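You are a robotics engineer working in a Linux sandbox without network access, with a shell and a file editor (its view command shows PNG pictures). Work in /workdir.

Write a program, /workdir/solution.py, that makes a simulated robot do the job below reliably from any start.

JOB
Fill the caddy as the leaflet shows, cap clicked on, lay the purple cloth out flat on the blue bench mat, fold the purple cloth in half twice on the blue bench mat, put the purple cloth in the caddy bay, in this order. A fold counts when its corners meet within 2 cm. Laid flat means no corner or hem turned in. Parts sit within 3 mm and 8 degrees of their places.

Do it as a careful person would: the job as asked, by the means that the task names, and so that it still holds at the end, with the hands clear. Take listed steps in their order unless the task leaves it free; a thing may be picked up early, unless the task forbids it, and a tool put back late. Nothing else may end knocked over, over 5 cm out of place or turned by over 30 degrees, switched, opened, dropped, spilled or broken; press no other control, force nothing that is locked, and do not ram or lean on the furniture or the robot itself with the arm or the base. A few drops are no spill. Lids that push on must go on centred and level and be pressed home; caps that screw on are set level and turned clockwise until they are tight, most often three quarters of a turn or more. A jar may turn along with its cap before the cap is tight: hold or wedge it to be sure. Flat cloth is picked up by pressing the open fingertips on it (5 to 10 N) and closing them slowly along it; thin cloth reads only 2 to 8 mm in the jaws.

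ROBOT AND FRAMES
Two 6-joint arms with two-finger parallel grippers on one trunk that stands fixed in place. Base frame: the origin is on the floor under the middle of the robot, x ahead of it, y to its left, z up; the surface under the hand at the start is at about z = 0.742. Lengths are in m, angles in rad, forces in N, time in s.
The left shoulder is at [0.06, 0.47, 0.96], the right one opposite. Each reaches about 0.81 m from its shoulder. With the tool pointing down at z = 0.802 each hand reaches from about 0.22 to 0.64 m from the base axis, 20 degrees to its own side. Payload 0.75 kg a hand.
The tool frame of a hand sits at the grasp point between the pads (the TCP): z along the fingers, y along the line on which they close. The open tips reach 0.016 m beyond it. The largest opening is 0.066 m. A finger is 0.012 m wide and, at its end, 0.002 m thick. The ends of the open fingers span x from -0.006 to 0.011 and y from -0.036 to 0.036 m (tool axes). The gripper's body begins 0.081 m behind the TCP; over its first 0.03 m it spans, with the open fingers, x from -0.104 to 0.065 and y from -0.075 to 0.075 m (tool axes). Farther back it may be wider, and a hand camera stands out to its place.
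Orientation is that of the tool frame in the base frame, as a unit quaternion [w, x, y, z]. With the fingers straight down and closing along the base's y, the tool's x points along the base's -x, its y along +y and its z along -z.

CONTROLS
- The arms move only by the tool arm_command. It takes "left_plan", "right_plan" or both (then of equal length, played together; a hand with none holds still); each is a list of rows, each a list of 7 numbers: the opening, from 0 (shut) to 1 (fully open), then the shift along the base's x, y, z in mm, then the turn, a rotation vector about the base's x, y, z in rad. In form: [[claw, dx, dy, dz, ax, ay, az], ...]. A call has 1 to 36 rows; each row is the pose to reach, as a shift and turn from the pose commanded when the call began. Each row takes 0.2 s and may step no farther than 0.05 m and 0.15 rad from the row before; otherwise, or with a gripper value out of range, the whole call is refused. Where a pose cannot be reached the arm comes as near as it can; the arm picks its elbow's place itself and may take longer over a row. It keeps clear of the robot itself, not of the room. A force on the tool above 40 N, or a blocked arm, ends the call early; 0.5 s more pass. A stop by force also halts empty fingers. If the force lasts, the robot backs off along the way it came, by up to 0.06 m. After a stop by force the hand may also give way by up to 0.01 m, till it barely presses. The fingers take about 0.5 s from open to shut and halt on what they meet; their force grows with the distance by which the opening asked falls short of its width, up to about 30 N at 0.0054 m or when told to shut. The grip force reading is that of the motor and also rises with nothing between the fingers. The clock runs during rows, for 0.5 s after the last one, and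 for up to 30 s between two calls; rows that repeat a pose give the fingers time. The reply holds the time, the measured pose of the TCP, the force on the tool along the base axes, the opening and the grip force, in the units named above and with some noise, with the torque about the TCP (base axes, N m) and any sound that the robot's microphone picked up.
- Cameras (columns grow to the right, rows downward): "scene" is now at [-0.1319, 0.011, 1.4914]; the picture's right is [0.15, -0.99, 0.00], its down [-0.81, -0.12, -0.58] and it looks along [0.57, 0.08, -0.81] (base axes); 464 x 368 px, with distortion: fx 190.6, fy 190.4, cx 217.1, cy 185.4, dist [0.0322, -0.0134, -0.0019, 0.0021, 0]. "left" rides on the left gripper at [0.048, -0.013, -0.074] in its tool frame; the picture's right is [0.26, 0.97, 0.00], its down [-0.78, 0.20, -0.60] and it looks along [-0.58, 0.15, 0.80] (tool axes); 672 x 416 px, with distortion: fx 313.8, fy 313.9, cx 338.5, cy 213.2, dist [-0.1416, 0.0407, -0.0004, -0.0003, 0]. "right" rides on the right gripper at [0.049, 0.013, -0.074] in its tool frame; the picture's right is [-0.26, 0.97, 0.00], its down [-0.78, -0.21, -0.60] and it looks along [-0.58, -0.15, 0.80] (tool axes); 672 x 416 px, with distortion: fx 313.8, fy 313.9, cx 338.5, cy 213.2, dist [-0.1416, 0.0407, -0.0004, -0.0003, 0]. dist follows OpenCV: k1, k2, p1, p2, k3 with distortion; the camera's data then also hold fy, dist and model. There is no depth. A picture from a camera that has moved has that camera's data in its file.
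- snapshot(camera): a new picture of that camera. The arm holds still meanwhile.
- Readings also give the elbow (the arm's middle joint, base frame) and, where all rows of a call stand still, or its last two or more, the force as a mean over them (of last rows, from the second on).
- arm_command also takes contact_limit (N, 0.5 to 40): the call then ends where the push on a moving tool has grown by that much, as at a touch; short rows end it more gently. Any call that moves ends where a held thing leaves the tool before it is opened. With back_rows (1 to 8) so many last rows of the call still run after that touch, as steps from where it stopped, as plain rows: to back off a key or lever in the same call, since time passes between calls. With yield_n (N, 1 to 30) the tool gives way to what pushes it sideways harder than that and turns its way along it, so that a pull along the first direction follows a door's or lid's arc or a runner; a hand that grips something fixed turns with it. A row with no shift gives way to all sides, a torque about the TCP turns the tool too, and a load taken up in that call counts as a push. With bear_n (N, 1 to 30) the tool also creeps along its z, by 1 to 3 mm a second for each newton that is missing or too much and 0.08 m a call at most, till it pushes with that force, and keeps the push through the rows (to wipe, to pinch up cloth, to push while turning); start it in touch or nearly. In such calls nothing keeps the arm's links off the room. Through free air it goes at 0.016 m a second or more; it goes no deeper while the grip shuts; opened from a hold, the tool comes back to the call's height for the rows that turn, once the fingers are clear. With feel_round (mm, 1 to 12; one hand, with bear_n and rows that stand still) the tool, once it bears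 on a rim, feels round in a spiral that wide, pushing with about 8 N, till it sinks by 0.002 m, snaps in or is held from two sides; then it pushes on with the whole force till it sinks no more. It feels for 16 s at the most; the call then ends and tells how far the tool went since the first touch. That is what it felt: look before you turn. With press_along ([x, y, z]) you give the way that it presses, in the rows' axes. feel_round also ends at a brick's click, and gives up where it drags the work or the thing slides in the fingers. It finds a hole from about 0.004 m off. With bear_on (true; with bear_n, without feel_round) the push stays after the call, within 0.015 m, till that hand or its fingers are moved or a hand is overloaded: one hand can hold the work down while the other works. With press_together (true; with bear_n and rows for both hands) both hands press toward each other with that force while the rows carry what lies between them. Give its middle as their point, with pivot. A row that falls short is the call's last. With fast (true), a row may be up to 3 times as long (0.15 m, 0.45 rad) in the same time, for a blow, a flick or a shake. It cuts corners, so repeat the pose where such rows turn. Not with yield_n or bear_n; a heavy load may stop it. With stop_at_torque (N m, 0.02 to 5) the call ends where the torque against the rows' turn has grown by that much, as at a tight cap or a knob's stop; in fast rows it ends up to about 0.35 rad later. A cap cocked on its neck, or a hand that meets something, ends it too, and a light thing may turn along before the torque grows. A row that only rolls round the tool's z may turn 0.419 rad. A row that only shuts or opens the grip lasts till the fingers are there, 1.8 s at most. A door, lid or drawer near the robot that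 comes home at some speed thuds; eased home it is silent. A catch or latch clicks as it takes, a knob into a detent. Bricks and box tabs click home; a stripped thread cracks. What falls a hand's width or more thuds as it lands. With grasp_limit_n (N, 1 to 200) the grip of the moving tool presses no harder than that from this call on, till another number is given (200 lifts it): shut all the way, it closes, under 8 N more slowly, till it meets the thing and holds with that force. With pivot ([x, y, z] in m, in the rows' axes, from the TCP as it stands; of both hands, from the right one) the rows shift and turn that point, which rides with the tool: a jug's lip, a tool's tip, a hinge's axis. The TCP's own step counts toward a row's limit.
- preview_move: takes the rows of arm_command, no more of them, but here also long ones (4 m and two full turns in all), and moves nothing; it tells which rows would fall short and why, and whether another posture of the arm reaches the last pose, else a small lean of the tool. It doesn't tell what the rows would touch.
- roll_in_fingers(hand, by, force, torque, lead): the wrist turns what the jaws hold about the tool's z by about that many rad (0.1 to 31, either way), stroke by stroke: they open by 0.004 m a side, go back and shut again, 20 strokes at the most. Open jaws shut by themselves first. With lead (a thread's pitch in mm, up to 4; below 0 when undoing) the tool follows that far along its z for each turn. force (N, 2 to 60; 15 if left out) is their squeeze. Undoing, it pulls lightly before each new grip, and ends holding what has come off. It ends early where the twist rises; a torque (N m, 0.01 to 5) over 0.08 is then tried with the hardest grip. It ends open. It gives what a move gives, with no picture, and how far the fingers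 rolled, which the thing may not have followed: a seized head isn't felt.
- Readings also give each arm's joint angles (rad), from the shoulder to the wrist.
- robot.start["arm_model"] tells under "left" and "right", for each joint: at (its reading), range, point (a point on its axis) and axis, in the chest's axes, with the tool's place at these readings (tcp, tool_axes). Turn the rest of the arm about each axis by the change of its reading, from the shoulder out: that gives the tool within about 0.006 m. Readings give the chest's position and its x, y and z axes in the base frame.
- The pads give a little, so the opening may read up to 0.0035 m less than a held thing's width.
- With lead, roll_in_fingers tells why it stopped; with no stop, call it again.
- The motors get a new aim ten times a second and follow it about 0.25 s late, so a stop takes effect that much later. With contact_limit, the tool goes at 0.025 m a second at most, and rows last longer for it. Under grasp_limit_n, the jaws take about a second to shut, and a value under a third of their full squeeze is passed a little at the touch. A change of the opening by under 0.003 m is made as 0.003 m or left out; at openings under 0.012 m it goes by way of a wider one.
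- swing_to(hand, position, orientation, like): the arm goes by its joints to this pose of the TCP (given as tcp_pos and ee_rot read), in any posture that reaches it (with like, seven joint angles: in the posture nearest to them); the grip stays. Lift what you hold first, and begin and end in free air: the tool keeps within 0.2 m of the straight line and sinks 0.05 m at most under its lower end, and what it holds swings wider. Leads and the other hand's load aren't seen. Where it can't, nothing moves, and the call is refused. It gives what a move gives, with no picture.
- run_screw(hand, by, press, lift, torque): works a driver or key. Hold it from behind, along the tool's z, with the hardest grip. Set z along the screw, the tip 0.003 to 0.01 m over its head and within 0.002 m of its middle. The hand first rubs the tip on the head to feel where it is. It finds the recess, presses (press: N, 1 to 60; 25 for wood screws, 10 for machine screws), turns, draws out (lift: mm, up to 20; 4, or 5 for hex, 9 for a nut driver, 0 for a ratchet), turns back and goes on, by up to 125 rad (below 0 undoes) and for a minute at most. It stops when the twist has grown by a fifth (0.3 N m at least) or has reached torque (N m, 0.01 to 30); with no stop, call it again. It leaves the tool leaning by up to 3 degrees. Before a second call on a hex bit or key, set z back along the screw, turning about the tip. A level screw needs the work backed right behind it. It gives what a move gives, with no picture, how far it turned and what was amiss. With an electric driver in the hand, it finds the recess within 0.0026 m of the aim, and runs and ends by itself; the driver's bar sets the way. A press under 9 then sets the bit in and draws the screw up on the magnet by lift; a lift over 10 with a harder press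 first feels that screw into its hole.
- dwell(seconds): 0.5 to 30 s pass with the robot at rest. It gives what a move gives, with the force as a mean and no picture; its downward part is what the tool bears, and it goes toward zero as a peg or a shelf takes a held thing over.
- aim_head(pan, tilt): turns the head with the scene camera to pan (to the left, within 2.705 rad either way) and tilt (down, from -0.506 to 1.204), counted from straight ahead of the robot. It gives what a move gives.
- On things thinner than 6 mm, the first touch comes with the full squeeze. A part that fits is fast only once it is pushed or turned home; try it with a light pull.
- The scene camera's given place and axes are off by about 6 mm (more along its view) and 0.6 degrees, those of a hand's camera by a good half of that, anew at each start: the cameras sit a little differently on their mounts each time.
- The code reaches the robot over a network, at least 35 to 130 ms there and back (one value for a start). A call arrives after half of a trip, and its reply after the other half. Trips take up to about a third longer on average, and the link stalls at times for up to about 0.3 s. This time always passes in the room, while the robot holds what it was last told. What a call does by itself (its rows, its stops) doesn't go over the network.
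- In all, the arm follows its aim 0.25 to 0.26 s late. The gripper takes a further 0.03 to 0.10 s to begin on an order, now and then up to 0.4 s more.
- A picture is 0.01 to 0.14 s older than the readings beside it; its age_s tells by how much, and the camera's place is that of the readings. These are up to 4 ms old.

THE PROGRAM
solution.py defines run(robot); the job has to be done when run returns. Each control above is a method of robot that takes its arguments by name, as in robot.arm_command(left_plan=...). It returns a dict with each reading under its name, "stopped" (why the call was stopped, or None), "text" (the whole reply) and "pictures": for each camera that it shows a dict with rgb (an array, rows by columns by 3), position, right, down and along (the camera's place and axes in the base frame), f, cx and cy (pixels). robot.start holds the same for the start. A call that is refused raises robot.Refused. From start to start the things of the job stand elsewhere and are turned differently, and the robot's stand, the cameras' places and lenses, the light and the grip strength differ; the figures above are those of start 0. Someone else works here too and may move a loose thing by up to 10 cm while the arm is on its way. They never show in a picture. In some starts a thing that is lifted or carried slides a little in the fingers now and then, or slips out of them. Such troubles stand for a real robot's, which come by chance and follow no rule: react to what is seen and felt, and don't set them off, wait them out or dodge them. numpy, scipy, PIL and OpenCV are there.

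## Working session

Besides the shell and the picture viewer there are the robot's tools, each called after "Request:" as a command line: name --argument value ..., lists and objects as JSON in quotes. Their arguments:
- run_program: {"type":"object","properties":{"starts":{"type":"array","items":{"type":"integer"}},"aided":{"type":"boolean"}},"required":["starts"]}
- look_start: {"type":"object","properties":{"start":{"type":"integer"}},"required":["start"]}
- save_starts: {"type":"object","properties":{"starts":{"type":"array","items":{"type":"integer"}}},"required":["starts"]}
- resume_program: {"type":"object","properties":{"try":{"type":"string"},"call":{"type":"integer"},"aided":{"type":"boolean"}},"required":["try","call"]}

Start 0 reads:
clock: 0.0
left_tcp_pos: [0.3767, 0.1802, 0.9826]
left_ee_rot: [-0.007, 0.002, 1.0, 0.006]
left_contact_force: [0.0, -0.7, -0.9]
left_torque: [0.0, 0.01, 0.02]
left_finger_gap: 0.066
left_finger_force: 0.0
left_joint angles: [0.74, 0.271, 0.0, 1.47, 0.0, 1.421, 0.737]
left_elbow: [0.161, 0.377, 1.2331]
right_tcp_pos: [0.3313, -0.1209, 1.0308]
right_ee_rot: [-0.007, -0.003, 1.0, -0.009]
right_contact_force: [-0.4, 0.9, -0.7]
right_torque: [-0.01, -0.02, 0.03]
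right_finger_gap: 0.066
right_finger_force: 0.1
right_joint angles: [0.909, 0.304, 0.0, 1.26, 0.0, 1.6, 0.904]
right_elbow: [0.1499, -0.354, 1.2279]
chest position: [0.0, -0.0, 0.9599]
chest axes: [[1.0, 0.0, 0.0], [0.0, 1.0, 0.0], [0.0, 0.0, 1.0]]
head pan, tilt: [0.147, 0.951]
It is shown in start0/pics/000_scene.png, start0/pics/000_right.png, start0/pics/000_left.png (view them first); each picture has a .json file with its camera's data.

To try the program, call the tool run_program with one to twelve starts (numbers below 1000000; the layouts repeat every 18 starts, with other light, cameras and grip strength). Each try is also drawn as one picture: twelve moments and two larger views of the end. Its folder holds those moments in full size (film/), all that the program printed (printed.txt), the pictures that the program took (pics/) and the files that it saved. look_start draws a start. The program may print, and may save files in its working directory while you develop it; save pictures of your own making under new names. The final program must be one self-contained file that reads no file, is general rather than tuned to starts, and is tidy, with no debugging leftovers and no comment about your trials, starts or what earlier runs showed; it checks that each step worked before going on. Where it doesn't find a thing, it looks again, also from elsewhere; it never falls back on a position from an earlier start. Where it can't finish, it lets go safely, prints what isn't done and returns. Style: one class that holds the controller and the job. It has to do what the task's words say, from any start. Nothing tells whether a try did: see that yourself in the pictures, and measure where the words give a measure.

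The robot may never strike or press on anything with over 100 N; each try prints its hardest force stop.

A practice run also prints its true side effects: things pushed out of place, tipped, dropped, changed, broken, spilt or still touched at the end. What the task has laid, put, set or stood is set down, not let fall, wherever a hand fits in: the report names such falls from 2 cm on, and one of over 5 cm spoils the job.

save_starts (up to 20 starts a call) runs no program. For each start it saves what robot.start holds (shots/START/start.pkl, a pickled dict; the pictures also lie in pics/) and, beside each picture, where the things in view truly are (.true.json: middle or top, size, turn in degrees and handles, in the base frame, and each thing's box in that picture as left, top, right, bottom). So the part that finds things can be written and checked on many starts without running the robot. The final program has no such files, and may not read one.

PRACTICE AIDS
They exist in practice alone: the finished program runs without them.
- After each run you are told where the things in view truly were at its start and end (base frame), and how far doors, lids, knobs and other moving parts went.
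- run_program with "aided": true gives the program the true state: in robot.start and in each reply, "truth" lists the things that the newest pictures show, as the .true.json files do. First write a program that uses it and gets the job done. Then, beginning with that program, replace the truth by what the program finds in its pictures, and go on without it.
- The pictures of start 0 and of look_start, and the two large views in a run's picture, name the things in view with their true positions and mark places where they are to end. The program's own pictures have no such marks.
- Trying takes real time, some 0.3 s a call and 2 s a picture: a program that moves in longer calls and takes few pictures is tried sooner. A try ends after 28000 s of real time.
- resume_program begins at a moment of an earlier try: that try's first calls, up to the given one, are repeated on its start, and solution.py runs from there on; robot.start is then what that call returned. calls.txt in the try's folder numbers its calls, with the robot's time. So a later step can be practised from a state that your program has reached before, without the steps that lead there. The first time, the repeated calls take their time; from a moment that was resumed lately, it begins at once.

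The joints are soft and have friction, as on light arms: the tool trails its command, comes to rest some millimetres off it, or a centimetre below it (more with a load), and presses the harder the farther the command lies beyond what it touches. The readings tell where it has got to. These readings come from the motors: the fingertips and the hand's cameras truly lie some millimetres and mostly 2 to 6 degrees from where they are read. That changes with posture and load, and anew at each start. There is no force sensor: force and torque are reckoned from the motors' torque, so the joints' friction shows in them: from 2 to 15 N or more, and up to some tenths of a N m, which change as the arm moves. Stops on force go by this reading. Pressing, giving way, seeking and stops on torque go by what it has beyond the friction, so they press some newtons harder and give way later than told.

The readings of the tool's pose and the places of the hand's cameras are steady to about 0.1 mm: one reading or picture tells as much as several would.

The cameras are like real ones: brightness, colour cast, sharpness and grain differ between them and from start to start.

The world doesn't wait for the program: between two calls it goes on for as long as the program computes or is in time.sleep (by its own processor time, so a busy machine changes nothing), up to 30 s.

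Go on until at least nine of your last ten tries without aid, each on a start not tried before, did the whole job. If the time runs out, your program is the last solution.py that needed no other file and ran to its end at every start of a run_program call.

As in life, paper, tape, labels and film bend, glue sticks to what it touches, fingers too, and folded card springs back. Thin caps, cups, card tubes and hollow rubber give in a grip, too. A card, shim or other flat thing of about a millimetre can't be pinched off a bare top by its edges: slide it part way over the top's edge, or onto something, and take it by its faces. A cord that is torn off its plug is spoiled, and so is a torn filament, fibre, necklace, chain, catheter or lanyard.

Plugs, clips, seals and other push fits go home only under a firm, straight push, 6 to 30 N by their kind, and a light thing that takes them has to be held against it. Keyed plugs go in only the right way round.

```bash
cd /workdir; ls -laR . | head -60; nproc; free -g; python3 --version; python3 -c "import cv2, scipy, numpy; print(cv2.__version__, scipy.__version__, numpy.__version__)"
```

```text
.:
total 16
drwxr-xr-x  4 agent agent 4096 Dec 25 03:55 .
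drwxr-xr-x 22 root  root  4096 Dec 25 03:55 ..
drwxr-xr-x  2 agent agent 4096 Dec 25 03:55 pics
drwxr-xr-x  3 agent agent 4096 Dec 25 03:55 start0

./pics:
total 8
drwxr-xr-x 2 agent agent 4096 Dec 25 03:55 .
drwxr-xr-x 4 agent agent 4096 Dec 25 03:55 ..

./start0:
total 12
drwxr-xr-x 3 agent agent 4096 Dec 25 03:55 .
drwxr-xr-x 4 agent agent 4096 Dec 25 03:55 ..
drwxr-xr-x 2 agent agent 4096 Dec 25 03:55 pics

./start0/pics:
total 1064
drwxr-xr-x 2 agent agent   4096 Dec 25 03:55 .
drwxr-xr-x 3 agent agent   4096 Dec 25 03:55 ..
-rw-r--r-- 1 agent agent    278 Jan  1  1970 000_left.json
-rw-r--r-- 1 agent agent 396889 Jan  1  1970 000_left.png
-rw-r--r-- 1 agent agent    280 Jan  1  1970 000_right.json
-rw-r--r-- 1 agent agent 408916 Jan  1  1970 000_right.png
-rw-r--r-- 1 agent agent    277 Jan  1  1970 000_scene.json
-rw-r--r-- 1 agent agent 258903 Jan  1  1970 000_scene.png
2
               total        used        free      shared  buff/cache   available
Mem:               3           0           3           0           0           3
Swap:              0           0           0
Python 3.13.15
4.12.0 1.16.1 2.3.5
```

View /workdir/start0/pics/000_scene.png

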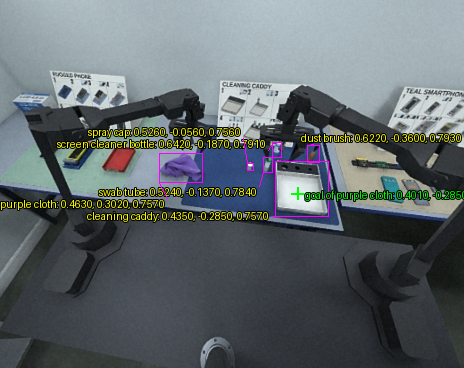

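View /workdir/start0/pics/000_right.png

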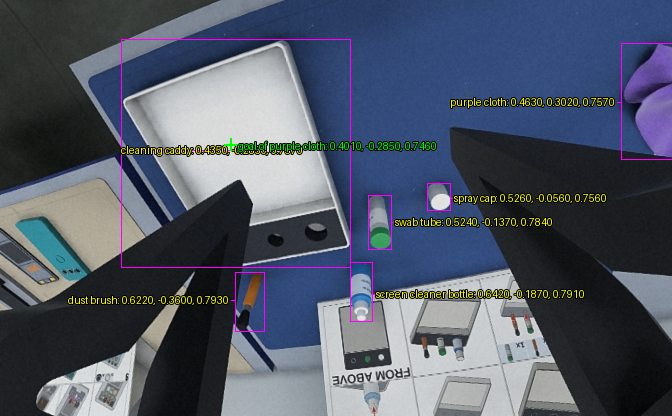

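View /workdir/start0/pics/000_left.png

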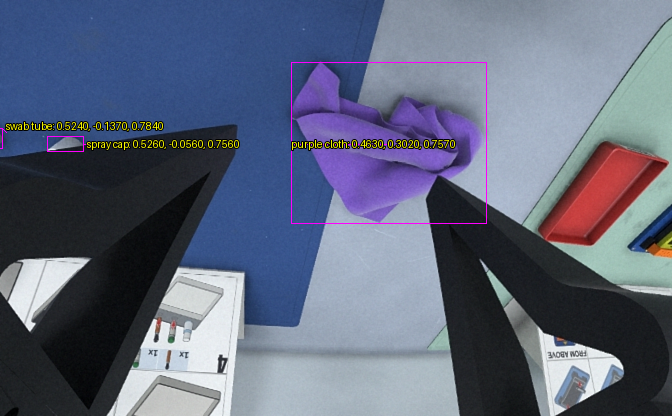

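Request:
save_starts --starts '[0,1,2,3,4,5,6,7,8,9,10,11,12,13,14,15,16,17]'

```text
shots/0: start.pkl, pics/000_scene.true.json, pics/000_right.true.json, pics/000_left.true.json
shots/1: start.pkl, pics/000_scene.true.json, pics/000_right.true.json, pics/000_left.true.json
shots/2: start.pkl, pics/000_scene.true.json, pics/000_right.true.json, pics/000_left.true.json
shots/3: start.pkl, pics/000_scene.true.json, pics/000_right.true.json, pics/000_left.true.json
shots/4: start.pkl, pics/000_scene.true.json, pics/000_right.true.json, pics/000_left.true.json
shots/5: start.pkl, pics/000_scene.true.json, pics/000_right.true.json, pics/000_left.true.json
shots/6: start.pkl, pics/000_scene.true.json, pics/000_right.true.json, pics/000_left.true.json
shots/7: start.pkl, pics/000_scene.true.json, pics/000_right.true.json, pics/000_left.true.json
shots/8: start.pkl, pics/000_scene.true.json, pics/000_right.true.json, pics/000_left.true.json
shots/9: start.pkl, pics/000_scene.true.json, pics/000_right.true.json, pics/000_left.true.json
shots/10: start.pkl, pics/000_scene.true.json, pics/000_right.true.json, pics/000_left.true.json
shots/11: start.pkl, pics/000_scene.true.json, pics/000_right.true.json, pics/000_left.true.json
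shots/12: start.pkl, pics/000_scene.true.json, pics/000_right.true.json, pics/000_left.true.json
shots/13: start.pkl, pics/000_scene.true.json, pics/000_right.true.json, pics/000_left.true.json
shots/14: start.pkl, pics/000_scene.true.json, pics/000_right.true.json, pics/000_left.true.json
shots/15: start.pkl, pics/000_scene.true.json, pics/000_right.true.json, pics/000_left.true.json
shots/16: start.pkl, pics/000_scene.true.json, pics/000_right.true.json, pics/000_left.true.json
shots/17: start.pkl, pics/000_scene.true.json, pics/000_right.true.json, pics/000_left.true.json
```

```bash
cd /workdir; cat start0/pics/*.json; pip list 2>/dev/null
```

```text
{"position": [0.3298, 0.1668, 1.0577], "right": [-0.2523, 0.9675, 0.0165], "down": [0.7853, 0.1948, 0.5877], "along": [0.5654, 0.1611, -0.8089], "f": 313.8, "cx": 338.5, "cy": 213.2, "fy": 313.9, "dist": [-0.1416, 0.0407, -0.0004, -0.0003, 0], "model": "radial", "age_s": 0.036}{"position": [0.2834, -0.1068, 1.1052], "right": [0.2501, 0.968, -0.0199], "down": [0.7851, -0.1907, 0.5893], "along": [0.5667, -0.1631, -0.8076], "f": 313.8, "cx": 338.5, "cy": 213.2, "fy": 313.9, "dist": [-0.1416, 0.0407, -0.0004, -0.0003, 0], "model": "radial", "age_s": 0.032}{"position": [-0.1319, 0.011, 1.4914], "right": [0.1456, -0.9893, 0.0], "down": [-0.8056, -0.1186, -0.5804], "along": [0.5742, 0.0845, -0.8143], "f": 190.6, "cx": 217.1, "cy": 185.4, "fy": 190.4, "dist": [0.0322, -0.0134, -0.0019, 0.0021, 0], "model": "radial", "age_s": 0.024}
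```

```bash
cd /workdir; python3 -c "
import json,pickle
for i in range(18):
    t=json.load(open(f'shots/{i}/pics/000_scene.true.json'))
    s=pickle.load(open(f'shots/{i}/start.pkl','rb'))
    print('==',i, s['left_tcp_pos'], s['right_tcp_pos'], s['head pan, tilt'], s['chest position'], s['pictures']['scene']['position'],s['pictures']['scene']['f'],s['pictures']['left']['f'],s['pictures']['right']['f'])
    for th in t['things']:
        print('   ',th['name'],th.get('centre',th.get('top')),th.get('size'),th.get('yaw'),th.get('lies_open',''), th.get('top_z',''))
"
python3 -c "
import cv2,numpy as np
ims=[cv2.imread(f'/workdir/shots/{i}/pics/000_scene.png') for i in range(18)]
print([i.shape for i in ims])
ims=[cv2.resize(i[40:260,60:420],None,fx=1.8,fy=1.8,interpolation=cv2.INTER_CUBIC) for i in ims]
for k in range(2):
  cv2.imwrite(f'/workdir/pics/scenes{k}.png',np.vstack([np.hstack(ims[k*9+j*3:k*9+j*3+3]) for j in range(3)]))
"
```

```text
== 0 [0.3767, 0.1802, 0.9826] [0.3313, -0.1209, 1.0308] [0.147, 0.951] [0.0, -0.0, 0.9599] [-0.1319  0.011   1.4914] 190.6 313.8 313.8
    screen cleaner bottle [0.642, -0.187, 0.791] [0.03, 0.03, 0.098] -162.0  
    swab tube [0.524, -0.137, 0.784] [0.024, 0.024, 0.084] 7.0  
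    dust brush [0.622, -0.36, 0.793] [0.018, 0.018, 0.103] -84.0  
    spray cap [0.526, -0.056, 0.756] [0.025, 0.025, 0.028] 154.0  
    purple cloth [0.463, 0.302, 0.757] None None 0.27 0.8
    blue bench mat [0.555, -0.1, 0.742] [0.68, 0.58] -90.0  
    caddy bay [0.401, -0.285, 0.746] [0.194, 0.194] -90.0  
    cleaning caddy [0.435, -0.285, 0.757] [0.2, 0.27, 0.03] -90.0  
== 1 [0.2843, 0.0546, 1.0757] [0.4336, -0.3727, 1.0438] [-0.159, 0.909] [-0.0001, -0.0002, 0.9599] [-0.1294 -0.0125  1.4948] 196.1 313.8 313.8
    screen cleaner bottle [0.648, -0.327, 0.791] [0.03, 0.03, 0.098] -80.0  
    swab tube [0.531, -0.343, 0.784] [0.024, 0.024, 0.084] -100.0  
    dust brush [0.499, -0.453, 0.793] [0.018, 0.018, 0.103] -108.0  
    spray cap [0.611, -0.434, 0.756] [0.025, 0.025, 0.028] 99.0  
    purple cloth [0.441, 0.315, 0.755] None None 0.24 0.79
    blue bench mat [0.455, -0.15, 0.742] [0.68, 0.58] -90.0  
    caddy bay [0.301, -0.335, 0.746] [0.194, 0.194] -90.0  
    cleaning caddy [0.335, -0.335, 0.757] [0.2, 0.27, 0.03] -90.0  
    slim battery [0.53, -0.665, 0.756] [0.052, 0.054, 0.006] -90.0  
== 2 [0.3519, 0.0181, 0.9878] [0.3396, -0.2437, 1.0769] [-0.047, 1.035] [0.0, -0.0, 0.9601] [-0.1366 -0.0034  1.4853] 201.6 313.8 313.8
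    screen cleaner bottle [0.667, -0.368, 0.791] [0.03, 0.03, 0.098] 75.0  
    swab tube [0.611, -0.435, 0.784] [0.024, 0.024, 0.084] -158.0  
    dust brush [0.513, -0.465, 0.793] [0.018, 0.018, 0.103] -114.0  
    spray cap [0.558, -0.4, 0.756] [0.025, 0.025, 0.028] -14.0  
    purple cloth [0.383, 0.35, 0.755] None None 0.26 0.79
    blue bench mat [0.455, -0.15, 0.742] [0.68, 0.58] -90.0  
    caddy bay [0.301, -0.335, 0.746] [0.194, 0.194] -90.0  
    cleaning caddy [0.335, -0.335, 0.757] [0.2, 0.27, 0.03] -90.0  
    leaflet [0.657, -0.084, 0.875] [0.42, 0.193, 0.265] -105.0  
== 3 [0.3494, 0.0459, 0.953] [0.33, -0.3109, 1.0286] [-0.246, 1.045] [0.0001, -0.0, 0.96] [-0.1394 -0.0169  1.4846] 220.8 313.8 313.8
    screen cleaner bottle [0.497, -0.221, 0.791] [0.03, 0.03, 0.098] -124.0  
    swab tube [0.463, -0.109, 0.784] [0.024, 0.024, 0.084] 174.0  
    dust brush [0.633, -0.418, 0.793] [0.018, 0.018, 0.103] -111.0  
    spray cap [0.602, -0.463, 0.756] [0.025, 0.025, 0.028] 102.0  
    purple cloth [0.394, 0.218, 0.756] None None 0.27 0.792
    blue bench mat [0.505, -0.2, 0.742] [0.68, 0.58] -90.0  
    caddy bay [0.351, -0.385, 0.746] [0.194, 0.194] -90.0  
    cleaning caddy [0.385, -0.385, 0.757] [0.2, 0.27, 0.03] -90.0  
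== 4 [0.2807, 0.0707, 1.0472] [0.4703, -0.3304, 0.9866] [-0.101, 0.927] [-0.0001, 0.0001, 0.9599] [-0.1299 -0.0078  1.4933] 228.8 313.8 313.8
    screen cleaner bottle [0.631, -0.42, 0.791] [0.03, 0.03, 0.098] -35.0  
    swab tube [0.455, -0.118, 0.784] [0.024, 0.024, 0.084] 104.0  
    dust brush [0.559, -0.341, 0.793] [0.018, 0.018, 0.103] -82.0  
    spray cap [0.516, -0.353, 0.756] [0.025, 0.025, 0.028] -91.0  
    purple cloth [0.394, 0.265, 0.756] None None 0.23 0.79
    blue bench mat [0.455, -0.15, 0.742] [0.68, 0.58] -90.0  
    caddy bay [0.301, -0.335, 0.746] [0.194, 0.194] -90.0  
    cleaning caddy [0.335, -0.335, 0.757] [0.2, 0.27, 0.03] -90.0  
    leaflet [0.646, -0.018, 0.875] [0.42, 0.193, 0.265] -89.0  
    slim battery [0.53, -0.665, 0.756] [0.052, 0.054, 0.006] -90.0  
== 5 [0.3519, 0.0119, 0.9524] [0.2207, -0.7938, 0.9871] [-0.281, 0.838] [0.0001, 0.0001, 0.9601] [-0.1275 -0.0229  1.5006] 193.2 313.8 313.8
    screen cleaner bottle [0.647, -0.424, 0.791] [0.03, 0.03, 0.098] -117.0  
    swab tube [0.618, -0.549, 0.784] [0.024, 0.024, 0.084] -84.0  
    dust brush [0.651, -0.476, 0.793] [0.018, 0.018, 0.103] -113.0  
    spray cap [0.559, -0.263, 0.756] [0.025, 0.025, 0.028] 166.0  
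    purple cloth [0.451, 0.186, 0.754] None None 0.29 0.793
    blue bench mat [0.555, -0.25, 0.742] [0.68, 0.58] -90.0  
    caddy bay [0.401, -0.435, 0.746] [0.194, 0.194] -90.0  
    back cover [0.485, -0.855, 0.748] [0.06, 0.14, 0.012] -95.0  
    phone frame [0.485, -0.955, 0.745] [0.06, 0.14, 0.006] -86.0  
== 6 [0.289, 0.0071, 1.0343] [0.3336, -0.4045, 1.0043] [-0.171, 1.07] [0.0002, -0.0, 0.9602] [-0.14   -0.0116  1.483 ] 211.6 313.8 313.8
    screen cleaner bottle [0.472, -0.297, 0.791] [0.03, 0.03, 0.098] 28.0  
    swab tube [0.611, -0.378, 0.784] [0.024, 0.024, 0.084] 118.0  
    dust brush [0.638, -0.473, 0.793] [0.018, 0.018, 0.103] -91.0  
    spray cap [0.565, -0.447, 0.756] [0.025, 0.025, 0.028] -152.0  
    purple cloth [0.426, 0.267, 0.757] None None 0.27 0.794
    blue bench mat [0.455, -0.25, 0.742] [0.68, 0.58] -90.0  
    caddy bay [0.301, -0.435, 0.746] [0.194, 0.194] -90.0  
    cleaning caddy [0.335, -0.435, 0.757] [0.2, 0.27, 0.03] -90.0  
    leaflet [0.649, -0.087, 0.875] [0.42, 0.193, 0.265] -100.0  
== 7 [0.3464, 0.0671, 0.9863] [0.4241, -0.3272, 0.9933] [-0.194, 0.871] [0.0, 0.0, 0.9601] [-0.1276 -0.0156  1.4978] 199.7 313.8 313.8
    screen cleaner bottle [0.524, -0.116, 0.791] [0.03, 0.03, 0.098] -113.0  
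    swab tube [0.557, -0.457, 0.784] [0.024, 0.024, 0.084] -145.0  
    dust brush [0.55, -0.333, 0.793] [0.018, 0.018, 0.103] -67.0  
    spray cap [0.564, -0.403, 0.756] [0.025, 0.025, 0.028] 70.0  
    purple cloth [0.367, 0.273, 0.756] None None 0.29 0.801
    blue bench mat [0.455, -0.15, 0.742] [0.68, 0.58] -90.0  
    caddy bay [0.301, -0.335, 0.746] [0.194, 0.194] -90.0  
    cleaning caddy [0.335, -0.335, 0.757] [0.2, 0.27, 0.03] -90.0  
    leaflet [0.688, -0.062, 0.875] [0.42, 0.193, 0.265] -93.0  
    slim battery [0.53, -0.665, 0.756] [0.052, 0.054, 0.006] -90.0  
== 8 [0.348, 0.0558, 0.9927] [0.3549, -0.3456, 1.0617] [-0.199, 0.892] [-0.0, 0.0003, 0.96] [-0.127  -0.0161  1.4938] 235.0 313.8 313.8
    screen cleaner bottle [0.514, -0.4, 0.791] [0.03, 0.03, 0.098] 173.0  
    swab tube [0.541, -0.299, 0.784] [0.024, 0.024, 0.084] -7.0  
    dust brush [0.579, -0.499, 0.793] [0.018, 0.018, 0.103] -111.0  
    spray cap [0.544, -0.203, 0.756] [0.025, 0.025, 0.028] -149.0  
    purple cloth [0.407, 0.27, 0.757] None None 0.29 0.796
    blue bench mat [0.455, -0.2, 0.742] [0.68, 0.58] -90.0  
    caddy bay [0.301, -0.385, 0.746] [0.194, 0.194] -90.0  
    cleaning caddy [0.335, -0.385, 0.757] [0.2, 0.27, 0.03] -90.0  
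    leaflet [0.678, -0.149, 0.875] [0.42, 0.193, 0.265] -90.0  
== 9 [0.3491, 0.0556, 1.0144] [0.4125, -0.2435, 0.9858] [-0.035, 0.958] [0.0001, -0.0, 0.9599] [-0.1314 -0.0026  1.491 ] 224.5 313.8 313.8
    screen cleaner bottle [0.522, -0.335, 0.791] [0.03, 0.03, 0.098] -36.0  
    swab tube [0.415, -0.062, 0.784] [0.024, 0.024, 0.084] 108.0  
    dust brush [0.638, -0.372, 0.793] [0.018, 0.018, 0.103] -108.0  
    spray cap [0.471, -0.143, 0.756] [0.025, 0.025, 0.028] 44.0  
    purple cloth [0.378, 0.302, 0.758] None None 0.26 0.796
    blue bench mat [0.455, -0.15, 0.742] [0.68, 0.58] -90.0  
    caddy bay [0.301, -0.335, 0.746] [0.194, 0.194] -90.0  
    cleaning caddy [0.335, -0.335, 0.757] [0.2, 0.27, 0.03] -90.0  
    leaflet [0.72, -0.133, 0.875] [0.42, 0.193, 0.265] -91.0  
== 10 [0.3442, 0.0785, 1.034] [0.3148, -0.1615, 1.0782] [-0.204, 0.822] [0.0, -0.0, 0.9599] [-0.1252 -0.017   1.5018] 204.4 313.8 313.8
    screen cleaner bottle [0.729, -0.419, 0.791] [0.03, 0.03, 0.098] 32.0  
    swab tube [0.598, -0.125, 0.784] [0.024, 0.024, 0.084] -118.0  
    dust brush [0.611, -0.304, 0.793] [0.018, 0.018, 0.103] -71.0  
    spray cap [0.692, -0.316, 0.756] [0.025, 0.025, 0.028] -29.0  
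    purple cloth [0.5, 0.331, 0.756] None None 0.28 0.792
    blue bench mat [0.555, -0.15, 0.742] [0.68, 0.58] -90.0  
    caddy bay [0.401, -0.335, 0.746] [0.194, 0.194] -90.0  
    cleaning caddy [0.435, -0.335, 0.757] [0.2, 0.27, 0.03] -90.0  
== 11 [0.3413, 0.092, 1.0424] [0.2977, -0.7452, 1.0676] [0.049, 0.991] [-0.0001, -0.0, 0.9599] [-0.1337  0.0036  1.4885] 213.9 313.8 313.8
    screen cleaner bottle [0.661, -0.244, 0.791] [0.03, 0.03, 0.098] 107.0  
    swab tube [0.62, -0.195, 0.784] [0.024, 0.024, 0.084] 104.0  
    dust brush [0.663, -0.35, 0.793] [0.018, 0.018, 0.103] -111.0  
    spray cap [0.616, -0.41, 0.756] [0.025, 0.025, 0.028] -122.0  
    purple cloth [0.493, 0.431, 0.755] None None 0.3 0.789
    blue bench mat [0.555, -0.1, 0.742] [0.68, 0.58] -90.0  
    caddy bay [0.401, -0.285, 0.746] [0.194, 0.194] -90.0  
    back cover [0.485, -0.705, 0.748] [0.06, 0.14, 0.012] -95.0  
    phone frame [0.485, -0.805, 0.745] [0.06, 0.14, 0.006] -86.0  
== 12 [0.3339, 0.1171, 1.0317] [0.319, -0.153, 1.049] [0.075, 1.018] [-0.0001, 0.0002, 0.9601] [-0.1355  0.0054  1.4866] 190.5 313.8 313.8
    screen cleaner bottle [0.5, -0.089, 0.791] [0.03, 0.03, 0.098] 172.0  
    swab tube [0.445, -0.139, 0.784] [0.024, 0.024, 0.084] -153.0  
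    dust brush [0.618, -0.312, 0.793] [0.018, 0.018, 0.103] -84.0  
    spray cap [0.559, -0.374, 0.756] [0.025, 0.025, 0.028] 31.0  
    purple cloth [0.424, 0.384, 0.756] None None 0.27 0.789
    blue bench mat [0.455, -0.1, 0.742] [0.68, 0.58] -90.0  
    caddy bay [0.301, -0.285, 0.746] [0.194, 0.194] -90.0  
    cleaning caddy [0.335, -0.285, 0.757] [0.2, 0.27, 0.03] -90.0  
== 13 [0.3518, 0.0195, 0.9846] [0.1921, -0.8035, 1.0265] [-0.305, 0.998] [-0.0, -0.0001, 0.9599] [-0.1375 -0.0219  1.4879] 246.8 313.8 313.8
    screen cleaner bottle [0.531, -0.405, 0.791] [0.03, 0.03, 0.098] -111.0  
    swab tube [0.381, -0.279, 0.784] [0.024, 0.024, 0.084] 59.0  
    dust brush [0.522, -0.5, 0.793] [0.018, 0.018, 0.103] -109.0  
    purple cloth [0.331, 0.155, 0.757] None None 0.26 0.797
    blue bench mat [0.455, -0.25, 0.742] [0.68, 0.58] -90.0  
    caddy bay [0.301, -0.435, 0.746] [0.194, 0.194] -90.0  
    back cover [0.385, -0.855, 0.748] [0.06, 0.14, 0.012] -95.0  
    leaflet [0.637, -0.143, 0.875] [0.42, 0.193, 0.265] -96.0  
    phone frame [0.385, -0.955, 0.745] [0.06, 0.14, 0.006] -86.0  
    slim battery [0.53, -0.765, 0.756] [0.052, 0.054, 0.006] -90.0  
    main board [0.53, -0.855, 0.756] [0.053, 0.041, 0.006] -90.0  
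    board rest [0.53, -0.855, 0.747] [0.27, 0.03, 0.011] -90.0  
== 14 [0.2787, 0.0788, 1.0484] [0.3046, -0.1798, 1.0677] [-0.04, 0.983] [0.0001, -0.0001, 0.9599] [-0.1331 -0.003   1.4891] 243.0 313.8 313.8
    screen cleaner bottle [0.588, -0.456, 0.791] [0.03, 0.03, 0.098] 55.0  
    swab tube [0.4, -0.165, 0.784] [0.024, 0.024, 0.084] -137.0  
    dust brush [0.623, -0.32, 0.793] [0.018, 0.018, 0.103] -86.0  
    spray cap [0.539, -0.289, 0.756] [0.025, 0.025, 0.028] -70.0  
    purple cloth [0.372, 0.242, 0.755] None None 0.32 0.797
    blue bench mat [0.455, -0.15, 0.742] [0.68, 0.58] -90.0  
    caddy bay [0.301, -0.335, 0.746] [0.194, 0.194] -90.0  
    cleaning caddy [0.335, -0.335, 0.757] [0.2, 0.27, 0.03] -90.0  
    leaflet [0.581, -0.005, 0.875] [0.42, 0.193, 0.265] -87.0  
== 15 [0.2771, 0.0845, 1.0591] [0.3564, -0.2683, 1.0671] [-0.103, 0.953] [-0.0, -0.0, 0.9601] [-0.1315 -0.0077  1.4913] 248.2 313.8 313.8
    screen cleaner bottle [0.437, -0.096, 0.791] [0.03, 0.03, 0.098] 176.0  
    swab tube [0.617, -0.427, 0.784] [0.024, 0.024, 0.084] 80.0  
    dust brush [0.613, -0.305, 0.793] [0.018, 0.018, 0.103] -84.0  
    spray cap [0.594, -0.363, 0.756] [0.025, 0.025, 0.028] 103.0  
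    purple cloth [0.396, 0.32, 0.758] None None 0.26 0.795
    blue bench mat [0.455, -0.15, 0.742] [0.68, 0.58] -90.0  
    caddy bay [0.301, -0.335, 0.746] [0.194, 0.194] -90.0  
    cleaning caddy [0.335, -0.335, 0.757] [0.2, 0.27, 0.03] -90.0  
== 16 [0.3417, 0.0891, 0.9873] [0.3072, -0.7356, 1.0428] [0.044, 1.012] [0.0001, 0.0001, 0.96] [-0.1351  0.0031  1.4869] 242.7 313.8 313.8
    screen cleaner bottle [0.549, -0.109, 0.791] [0.03, 0.03, 0.098] -117.0  
    swab tube [0.661, -0.3, 0.784] [0.024, 0.024, 0.084] -77.0  
    dust brush [0.616, -0.318, 0.793] [0.018, 0.018, 0.103] -96.0  
    spray cap [0.627, -0.242, 0.756] [0.025, 0.025, 0.028] -105.0  
    purple cloth [0.49, 0.391, 0.756] None None 0.28 0.796
    blue bench mat [0.555, -0.1, 0.742] [0.68, 0.58] -90.0  
    caddy bay [0.401, -0.285, 0.746] [0.194, 0.194] -90.0  
    back cover [0.485, -0.705, 0.748] [0.06, 0.14, 0.012] -95.0  
    phone frame [0.485, -0.805, 0.745] [0.06, 0.14, 0.006] -86.0  
    main board [0.63, -0.705, 0.756] [0.053, 0.041, 0.006] -90.0  
    leaflet [0.744, 0.037, 0.875] [0.42, 0.193, 0.265] -103.0  
    charging board [0.63, -0.795, 0.756] [0.053, 0.023, 0.006] -90.0  
    board rest [0.63, -0.705, 0.747] [0.27, 0.03, 0.011] -90.0  
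    slim battery [0.63, -0.615, 0.756] [0.052, 0.054, 0.006] -90.0  
== 17 [0.2812, 0.0676, 1.0519] [0.373, -0.3541, 0.9859] [-0.061, 1.086] [-0.0001, -0.0001, 0.96] [-0.1403 -0.0041  1.4818] 195.1 313.8 313.8
    screen cleaner bottle [0.605, -0.136, 0.791] [0.03, 0.03, 0.098] 180.0  
    swab tube [0.602, -0.365, 0.784] [0.024, 0.024, 0.084] 58.0  
    dust brush [0.673, -0.45, 0.793] [0.018, 0.018, 0.103] -91.0  
    spray cap [0.606, -0.421, 0.756] [0.025, 0.025, 0.028] 139.0  
    purple cloth [0.393, 0.303, 0.76] None None 0.27 0.806
    blue bench mat [0.505, -0.2, 0.742] [0.68, 0.58] -90.0  
    caddy bay [0.351, -0.385, 0.746] [0.194, 0.194] -90.0  
    cleaning caddy [0.385, -0.385, 0.757] [0.2, 0.27, 0.03] -90.0  
    leaflet [0.742, -0.181, 0.875] [0.42, 0.193, 0.265] -90.0  
[(368, 464, 3), (368, 464, 3), (368, 464, 3), (368, 464, 3), (368, 464, 3), (368, 464, 3), (368, 464, 3), (368, 464, 3), (368, 464, 3), (368, 464, 3), (368, 464, 3), (368, 464, 3), (368, 464, 3), (368, 464, 3), (368, 464, 3), (368, 464, 3), (368, 464, 3), (368, 464, 3)]
```

View /workdir/pics/scenes0.png

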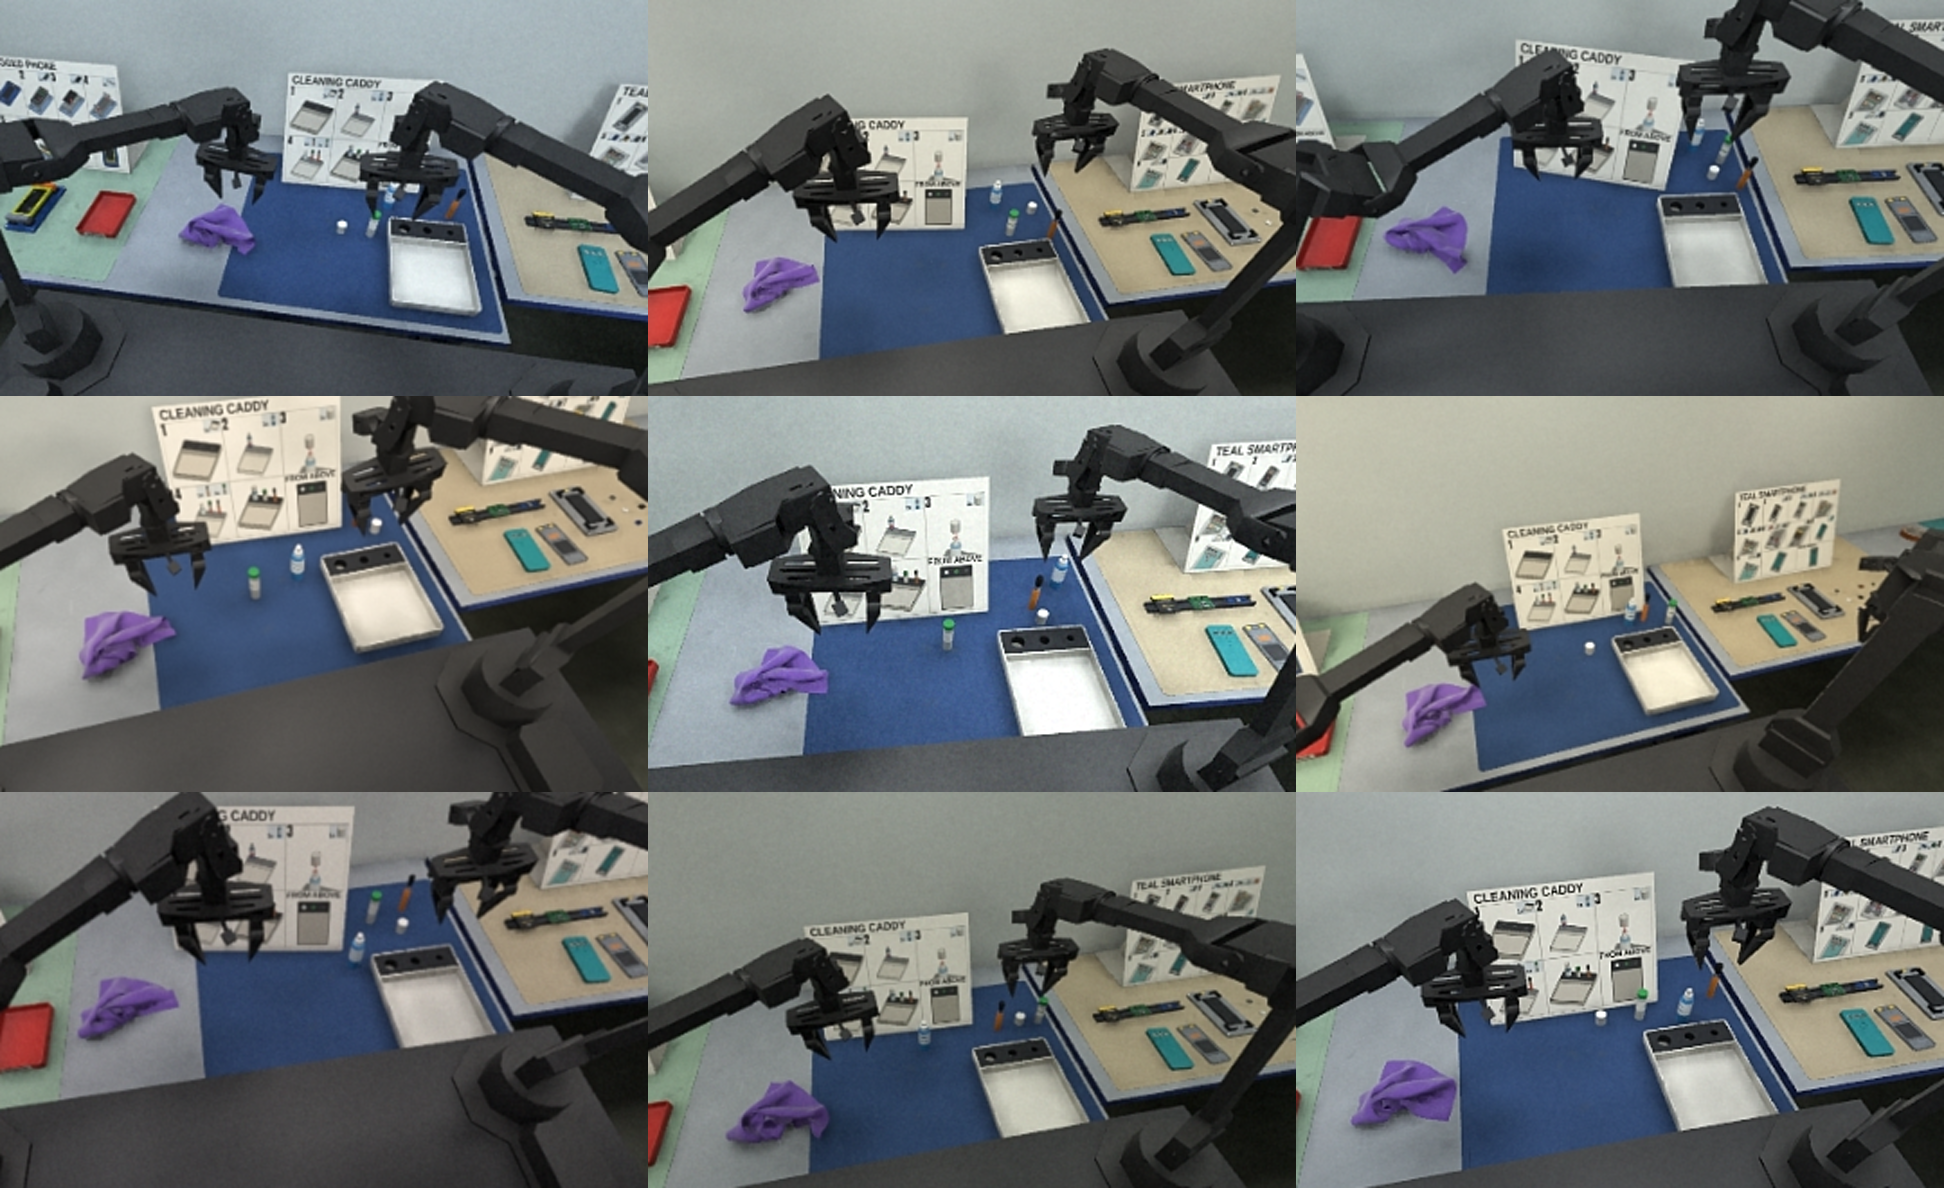

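View /workdir/pics/scenes1.png

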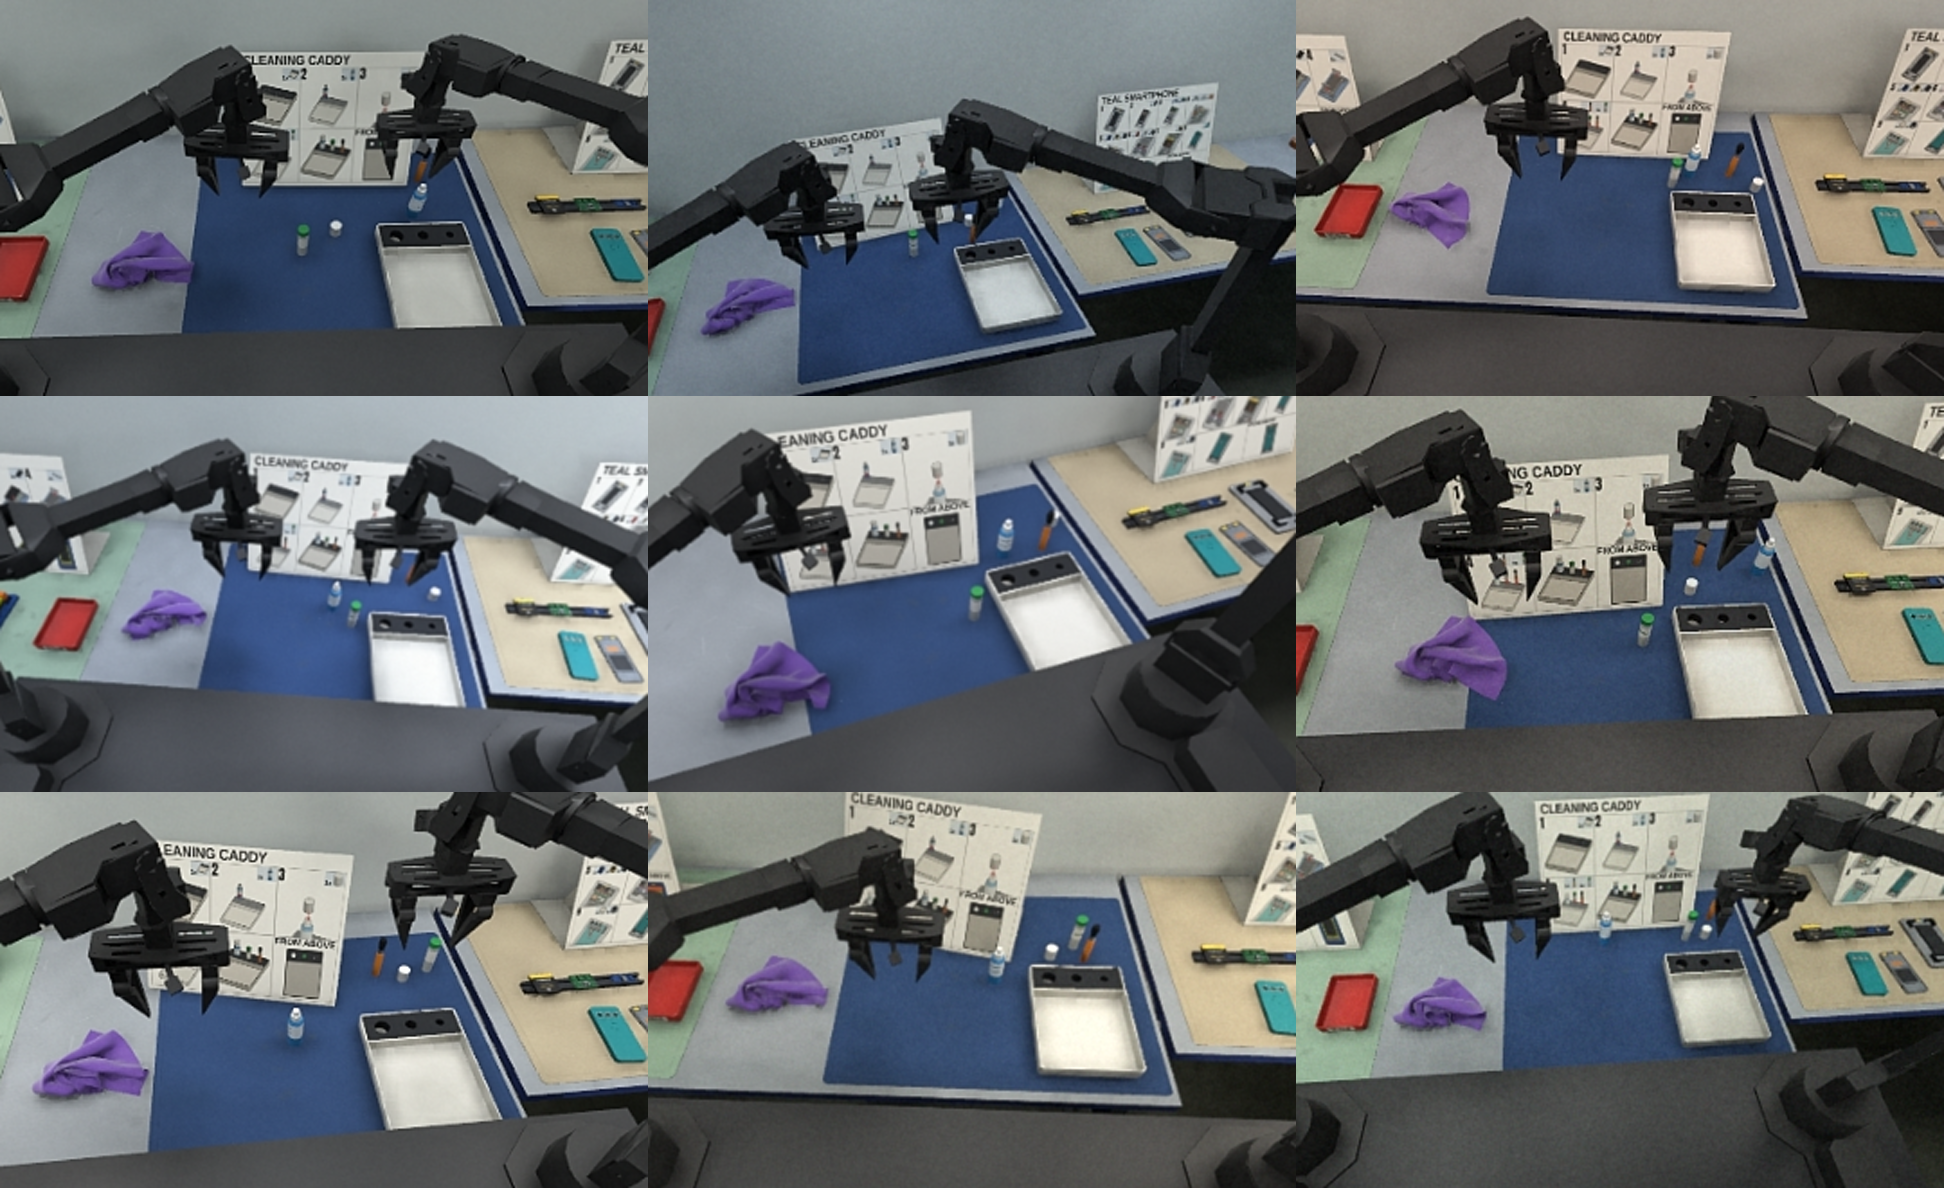

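```bash
cd /workdir; cat > solution.py <<'EOF'
import numpy as np, cv2, pickle, time
from scipy.spatial.transform import Rotation as Rot

def q2R(q): return Rot.from_quat([q[1],q[2],q[3],q[0]]).as_matrix()
DOWN=np.diag([-1.,1,-1])
class C:
    def __init__(s,robot):
        s.r=robot; s.last=robot.start
        s.cmd={h:(np.array(s.last[h+'_tcp_pos']),q2R(s.last[h+'_ee_rot'])) for h in('left','right')}
        s.g={'left':1.,'right':1.}
        s.log=[]
    def go(s,h,p,R,**kw):
        p0,R0=s.cmd[h]; p=np.array(p,float)
        rv=Rot.from_matrix(R@R0.T).as_rotvec(); d=p-p0
        n=int(max(np.linalg.norm(d)/0.04,np.linalg.norm(rv)/0.12))+1
        rows=[[s.g[h],*(d*1000*(i+1)/n),*(rv*(i+1)/n)] for i in range(n)]
        t=time.time()
        s.last=s.r.arm_command(**{h+'_plan':[list(map(float,r)) for r in rows]},**kw)
        s.cmd[h]=(p,R)
        print(h,'->',p,'got',s.last[h+'_tcp_pos'],'rot err',np.degrees(Rot.from_matrix(q2R(s.last[h+'_ee_rot'])@R.T).as_rotvec()).round(2),s.last['stopped'],list(s.last.get('pictures',{})),round(time.time()-t,2))
    def snap(s,c):
        t=time.time()
        r=s.r.snapshot(camera=c); s.log.append(r); print('snap',time.time()-t,list(r['pictures']),list(r.keys()))
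        return r
def run(robot):
    c=C(robot)
    print(dir(robot))
    print(robot.start.get('truth'))
    c.go('right',[0.33,-0.45,1.05],DOWN)
    print(c.last['text'])
    c.go('left',[0.50,-0.02,0.98],Rot.from_rotvec([0,-0.45,0]).as_matrix()@DOWN)
    r=c.snap('left')
    print(r['text'])
    c.go('left',[0.60,0.05,0.93],Rot.from_rotvec([0,-0.6,0]).as_matrix()@DOWN)
    c.snap('left')
    c.go('left',[0.60,-0.05,0.93],Rot.from_rotvec([0,-0.6,0]).as_matrix()@DOWN)
    c.snap('left')
    c.go('left',[0.4,0.3,1.0],DOWN)
    c.snap('left')
    c.go('right',[0.5,-0.285,0.9],DOWN)
    c.snap('right')
    c.go('right',[0.46,-0.15,0.87],DOWN)
    c.snap('right')
    c.snap('scene')
    pickle.dump(c.log,open('log.pkl','wb'))
EOF
```

```text
(no output)
```

Request:
run_program --starts '[16]' --aided true

```text
start 16: the program ran to its end; ended at 13 s after 14 calls; force stops 0; side effects: none; picture: runs/002_start16/film.png
truly, at the start (base frame, m): screen cleaner bottle middle [0.549, -0.109, 0.791], turned -117.0 degrees; swab tube middle [0.661, -0.3, 0.784], turned -77.0 degrees; dust brush middle [0.616, -0.318, 0.793], turned -96.0 degrees; spray cap middle [0.627, -0.242, 0.756], turned -105.0 degrees; purple cloth middle [0.49, 0.391, 0.756], its own corners [[0.51, 0.469, 0.746], [0.453, 0.399, 0.741], [0.454, 0.267, 0.747], [0.608, 0.421, 0.741]], 28% lying open; blue bench mat top [0.555, -0.1, 0.742], turned -90.0 degrees; caddy bay top [0.401, -0.285, 0.746], turned -90.0 degrees; back cover middle [0.485, -0.705, 0.748], turned -95.0 degrees; phone frame middle [0.485, -0.805, 0.745], turned -86.0 degrees; main board middle [0.63, -0.705, 0.756], turned -90.0 degrees; leaflet middle [0.744, 0.037, 0.875], turned -103.0 degrees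; charging board middle [0.63, -0.795, 0.756], turned -90.0 degrees; board rest middle [0.63, -0.705, 0.747], turned -90.0 degrees; slim battery middle [0.63, -0.615, 0.756], turned -90.0 degrees
truly, at the end (base frame, m): screen cleaner bottle middle [0.549, -0.109, 0.791], turned -117.0 degrees; swab tube middle [0.661, -0.3, 0.784], turned -77.0 degrees; dust brush middle [0.616, -0.318, 0.793], turned -96.0 degrees; spray cap middle [0.627, -0.242, 0.756], turned -105.0 degrees; purple cloth middle [0.49, 0.391, 0.756], its own corners [[0.51, 0.469, 0.746], [0.453, 0.399, 0.741], [0.454, 0.267, 0.747], [0.608, 0.421, 0.741]], 28% lying open; blue bench mat top [0.555, -0.1, 0.742], turned -90.0 degrees; caddy bay top [0.401, -0.285, 0.746], turned -90.0 degrees; cleaning caddy middle [0.435, -0.285, 0.757], turned -90.0 degrees; leaflet middle [0.744, 0.037, 0.875], turned -103.0 degrees; red scrap tray middle [0.48, 0.62, 0.754], turned -90.0 degrees
'centre': [0.63, -0.795, 0.756], 'size': [0.053, 0.023, 0.006], 'yaw': -90.0, 'tilt': 0, 'foot_top_z': [0.753, 0.759]}, {'name': 'board rest', 'centre': [0.63, -0.705, 0.747], 'size': [0.27, 0.03, 0.011], 'yaw': -90.0, 'tilt': 0, 'foot_top_z': [0.742, 0.753]}, {'name': 'slim battery', 'centre': [0.63, -0.615, 0.756], 'size': [0.052, 0.054, 0.006], 'yaw': -90.0, 'tilt': 0, 'foot_top_z': [0.753, 0.759]}]
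right -> [ 0.33 -0.45  1.05] got [0.3305, -0.4508, 1.0526] rot err [-0.8   0.23  0.11] None [] 1.39
clock: 2.4
left_tcp_pos: [0.3421, 0.0895, 0.9872]
left_ee_rot: [-0.006, 0.002, 1.0, 0.011]
left_contact_force: [-0.4, -0.2, 0.7]
left_torque: [-0.02, 0.06, -0.02]
left_finger_gap: 0.0659
left_finger_force: 0.1
left_joint angles: [0.934, 0.429, 0.0, 1.211, -0.002, 1.524, 0.929]
left_elbow: [0.167, 0.3262, 1.208]
right_tcp_pos: [0.3305, -0.4508, 1.0526]
right_ee_rot: [-0.002, -0.001, 1.0, -0.007]
right_contact_force: [0.6, 0.9, 1.9]
right_torque: [0.01, 0.07, 0.04]
right_finger_gap: 0.0659
right_finger_force: 0.0
right_joint angles: [0.08, -0.286, 0.0, 1.897, -0.012, 1.534, 0.079]
right_elbow: [0.033, -0.4721, 1.2652]
right joints allow a turn about the tool's z of: [2.967, -3.142]
chest position: [0.0001, 0.0001, 0.96]
chest axes: [[1.0, 0.0, 0.0], [0.0, 1.0, 0.0], [0.0, 0.0, 1.0]]
head pan, tilt: [0.044, 1.012]
left -> [ 0.5  -0.02  0.98] got [0.4594, 0.0099, 0.9786] rot err [ 0.03  6.9  -0.11] None [] 0.76
snap 0.812462329864502 ['left'] ['stopped', 'text', 'taken', 'truth', 'pictures']
taken
left -> [0.6  0.05 0.93] got [0.557, 0.0776, 0.9137] rot err [ 0.76  7.78 -0.13] None [] 0.8
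snap 0.8636481761932373 ['left'] ['stopped', 'text', 'taken', 'truth', 'pictures']
left -> [ 0.6  -0.05  0.93] got [0.5603, 0.0445, 0.9294] rot err [-0.29  6.36 -0.21] None [] 0.62
snap 0.7784426212310791 ['left'] ['stopped', 'text', 'taken', 'truth', 'pictures']
left -> [0.4 0.3 1. ] got [0.3611, 0.3924, 1.0055] rot err [-0.69  6.54  0.11] None [] 1.47
snap 0.8845682144165039 ['left'] ['stopped', 'text', 'taken', 'truth', 'pictures']
right -> [ 0.5   -0.285  0.9  ] got [0.4955, -0.29, 0.8964] rot err [-1.26  0.69  0.34] None [] 1.33
snap 1.0508875846862793 ['right'] ['stopped', 'text', 'taken', 'truth', 'pictures']
right -> [ 0.46 -0.15  0.87] got [0.4563, -0.1537, 0.867] rot err [-1.49  0.46  0.46] None [] 0.73
snap 0.7436478137969971 ['right'] ['stopped', 'text', 'taken', 'truth', 'pictures']
snap 0.49030208587646484 ['scene'] ['stopped', 'text', 'taken', 'truth', 'pictures']
```

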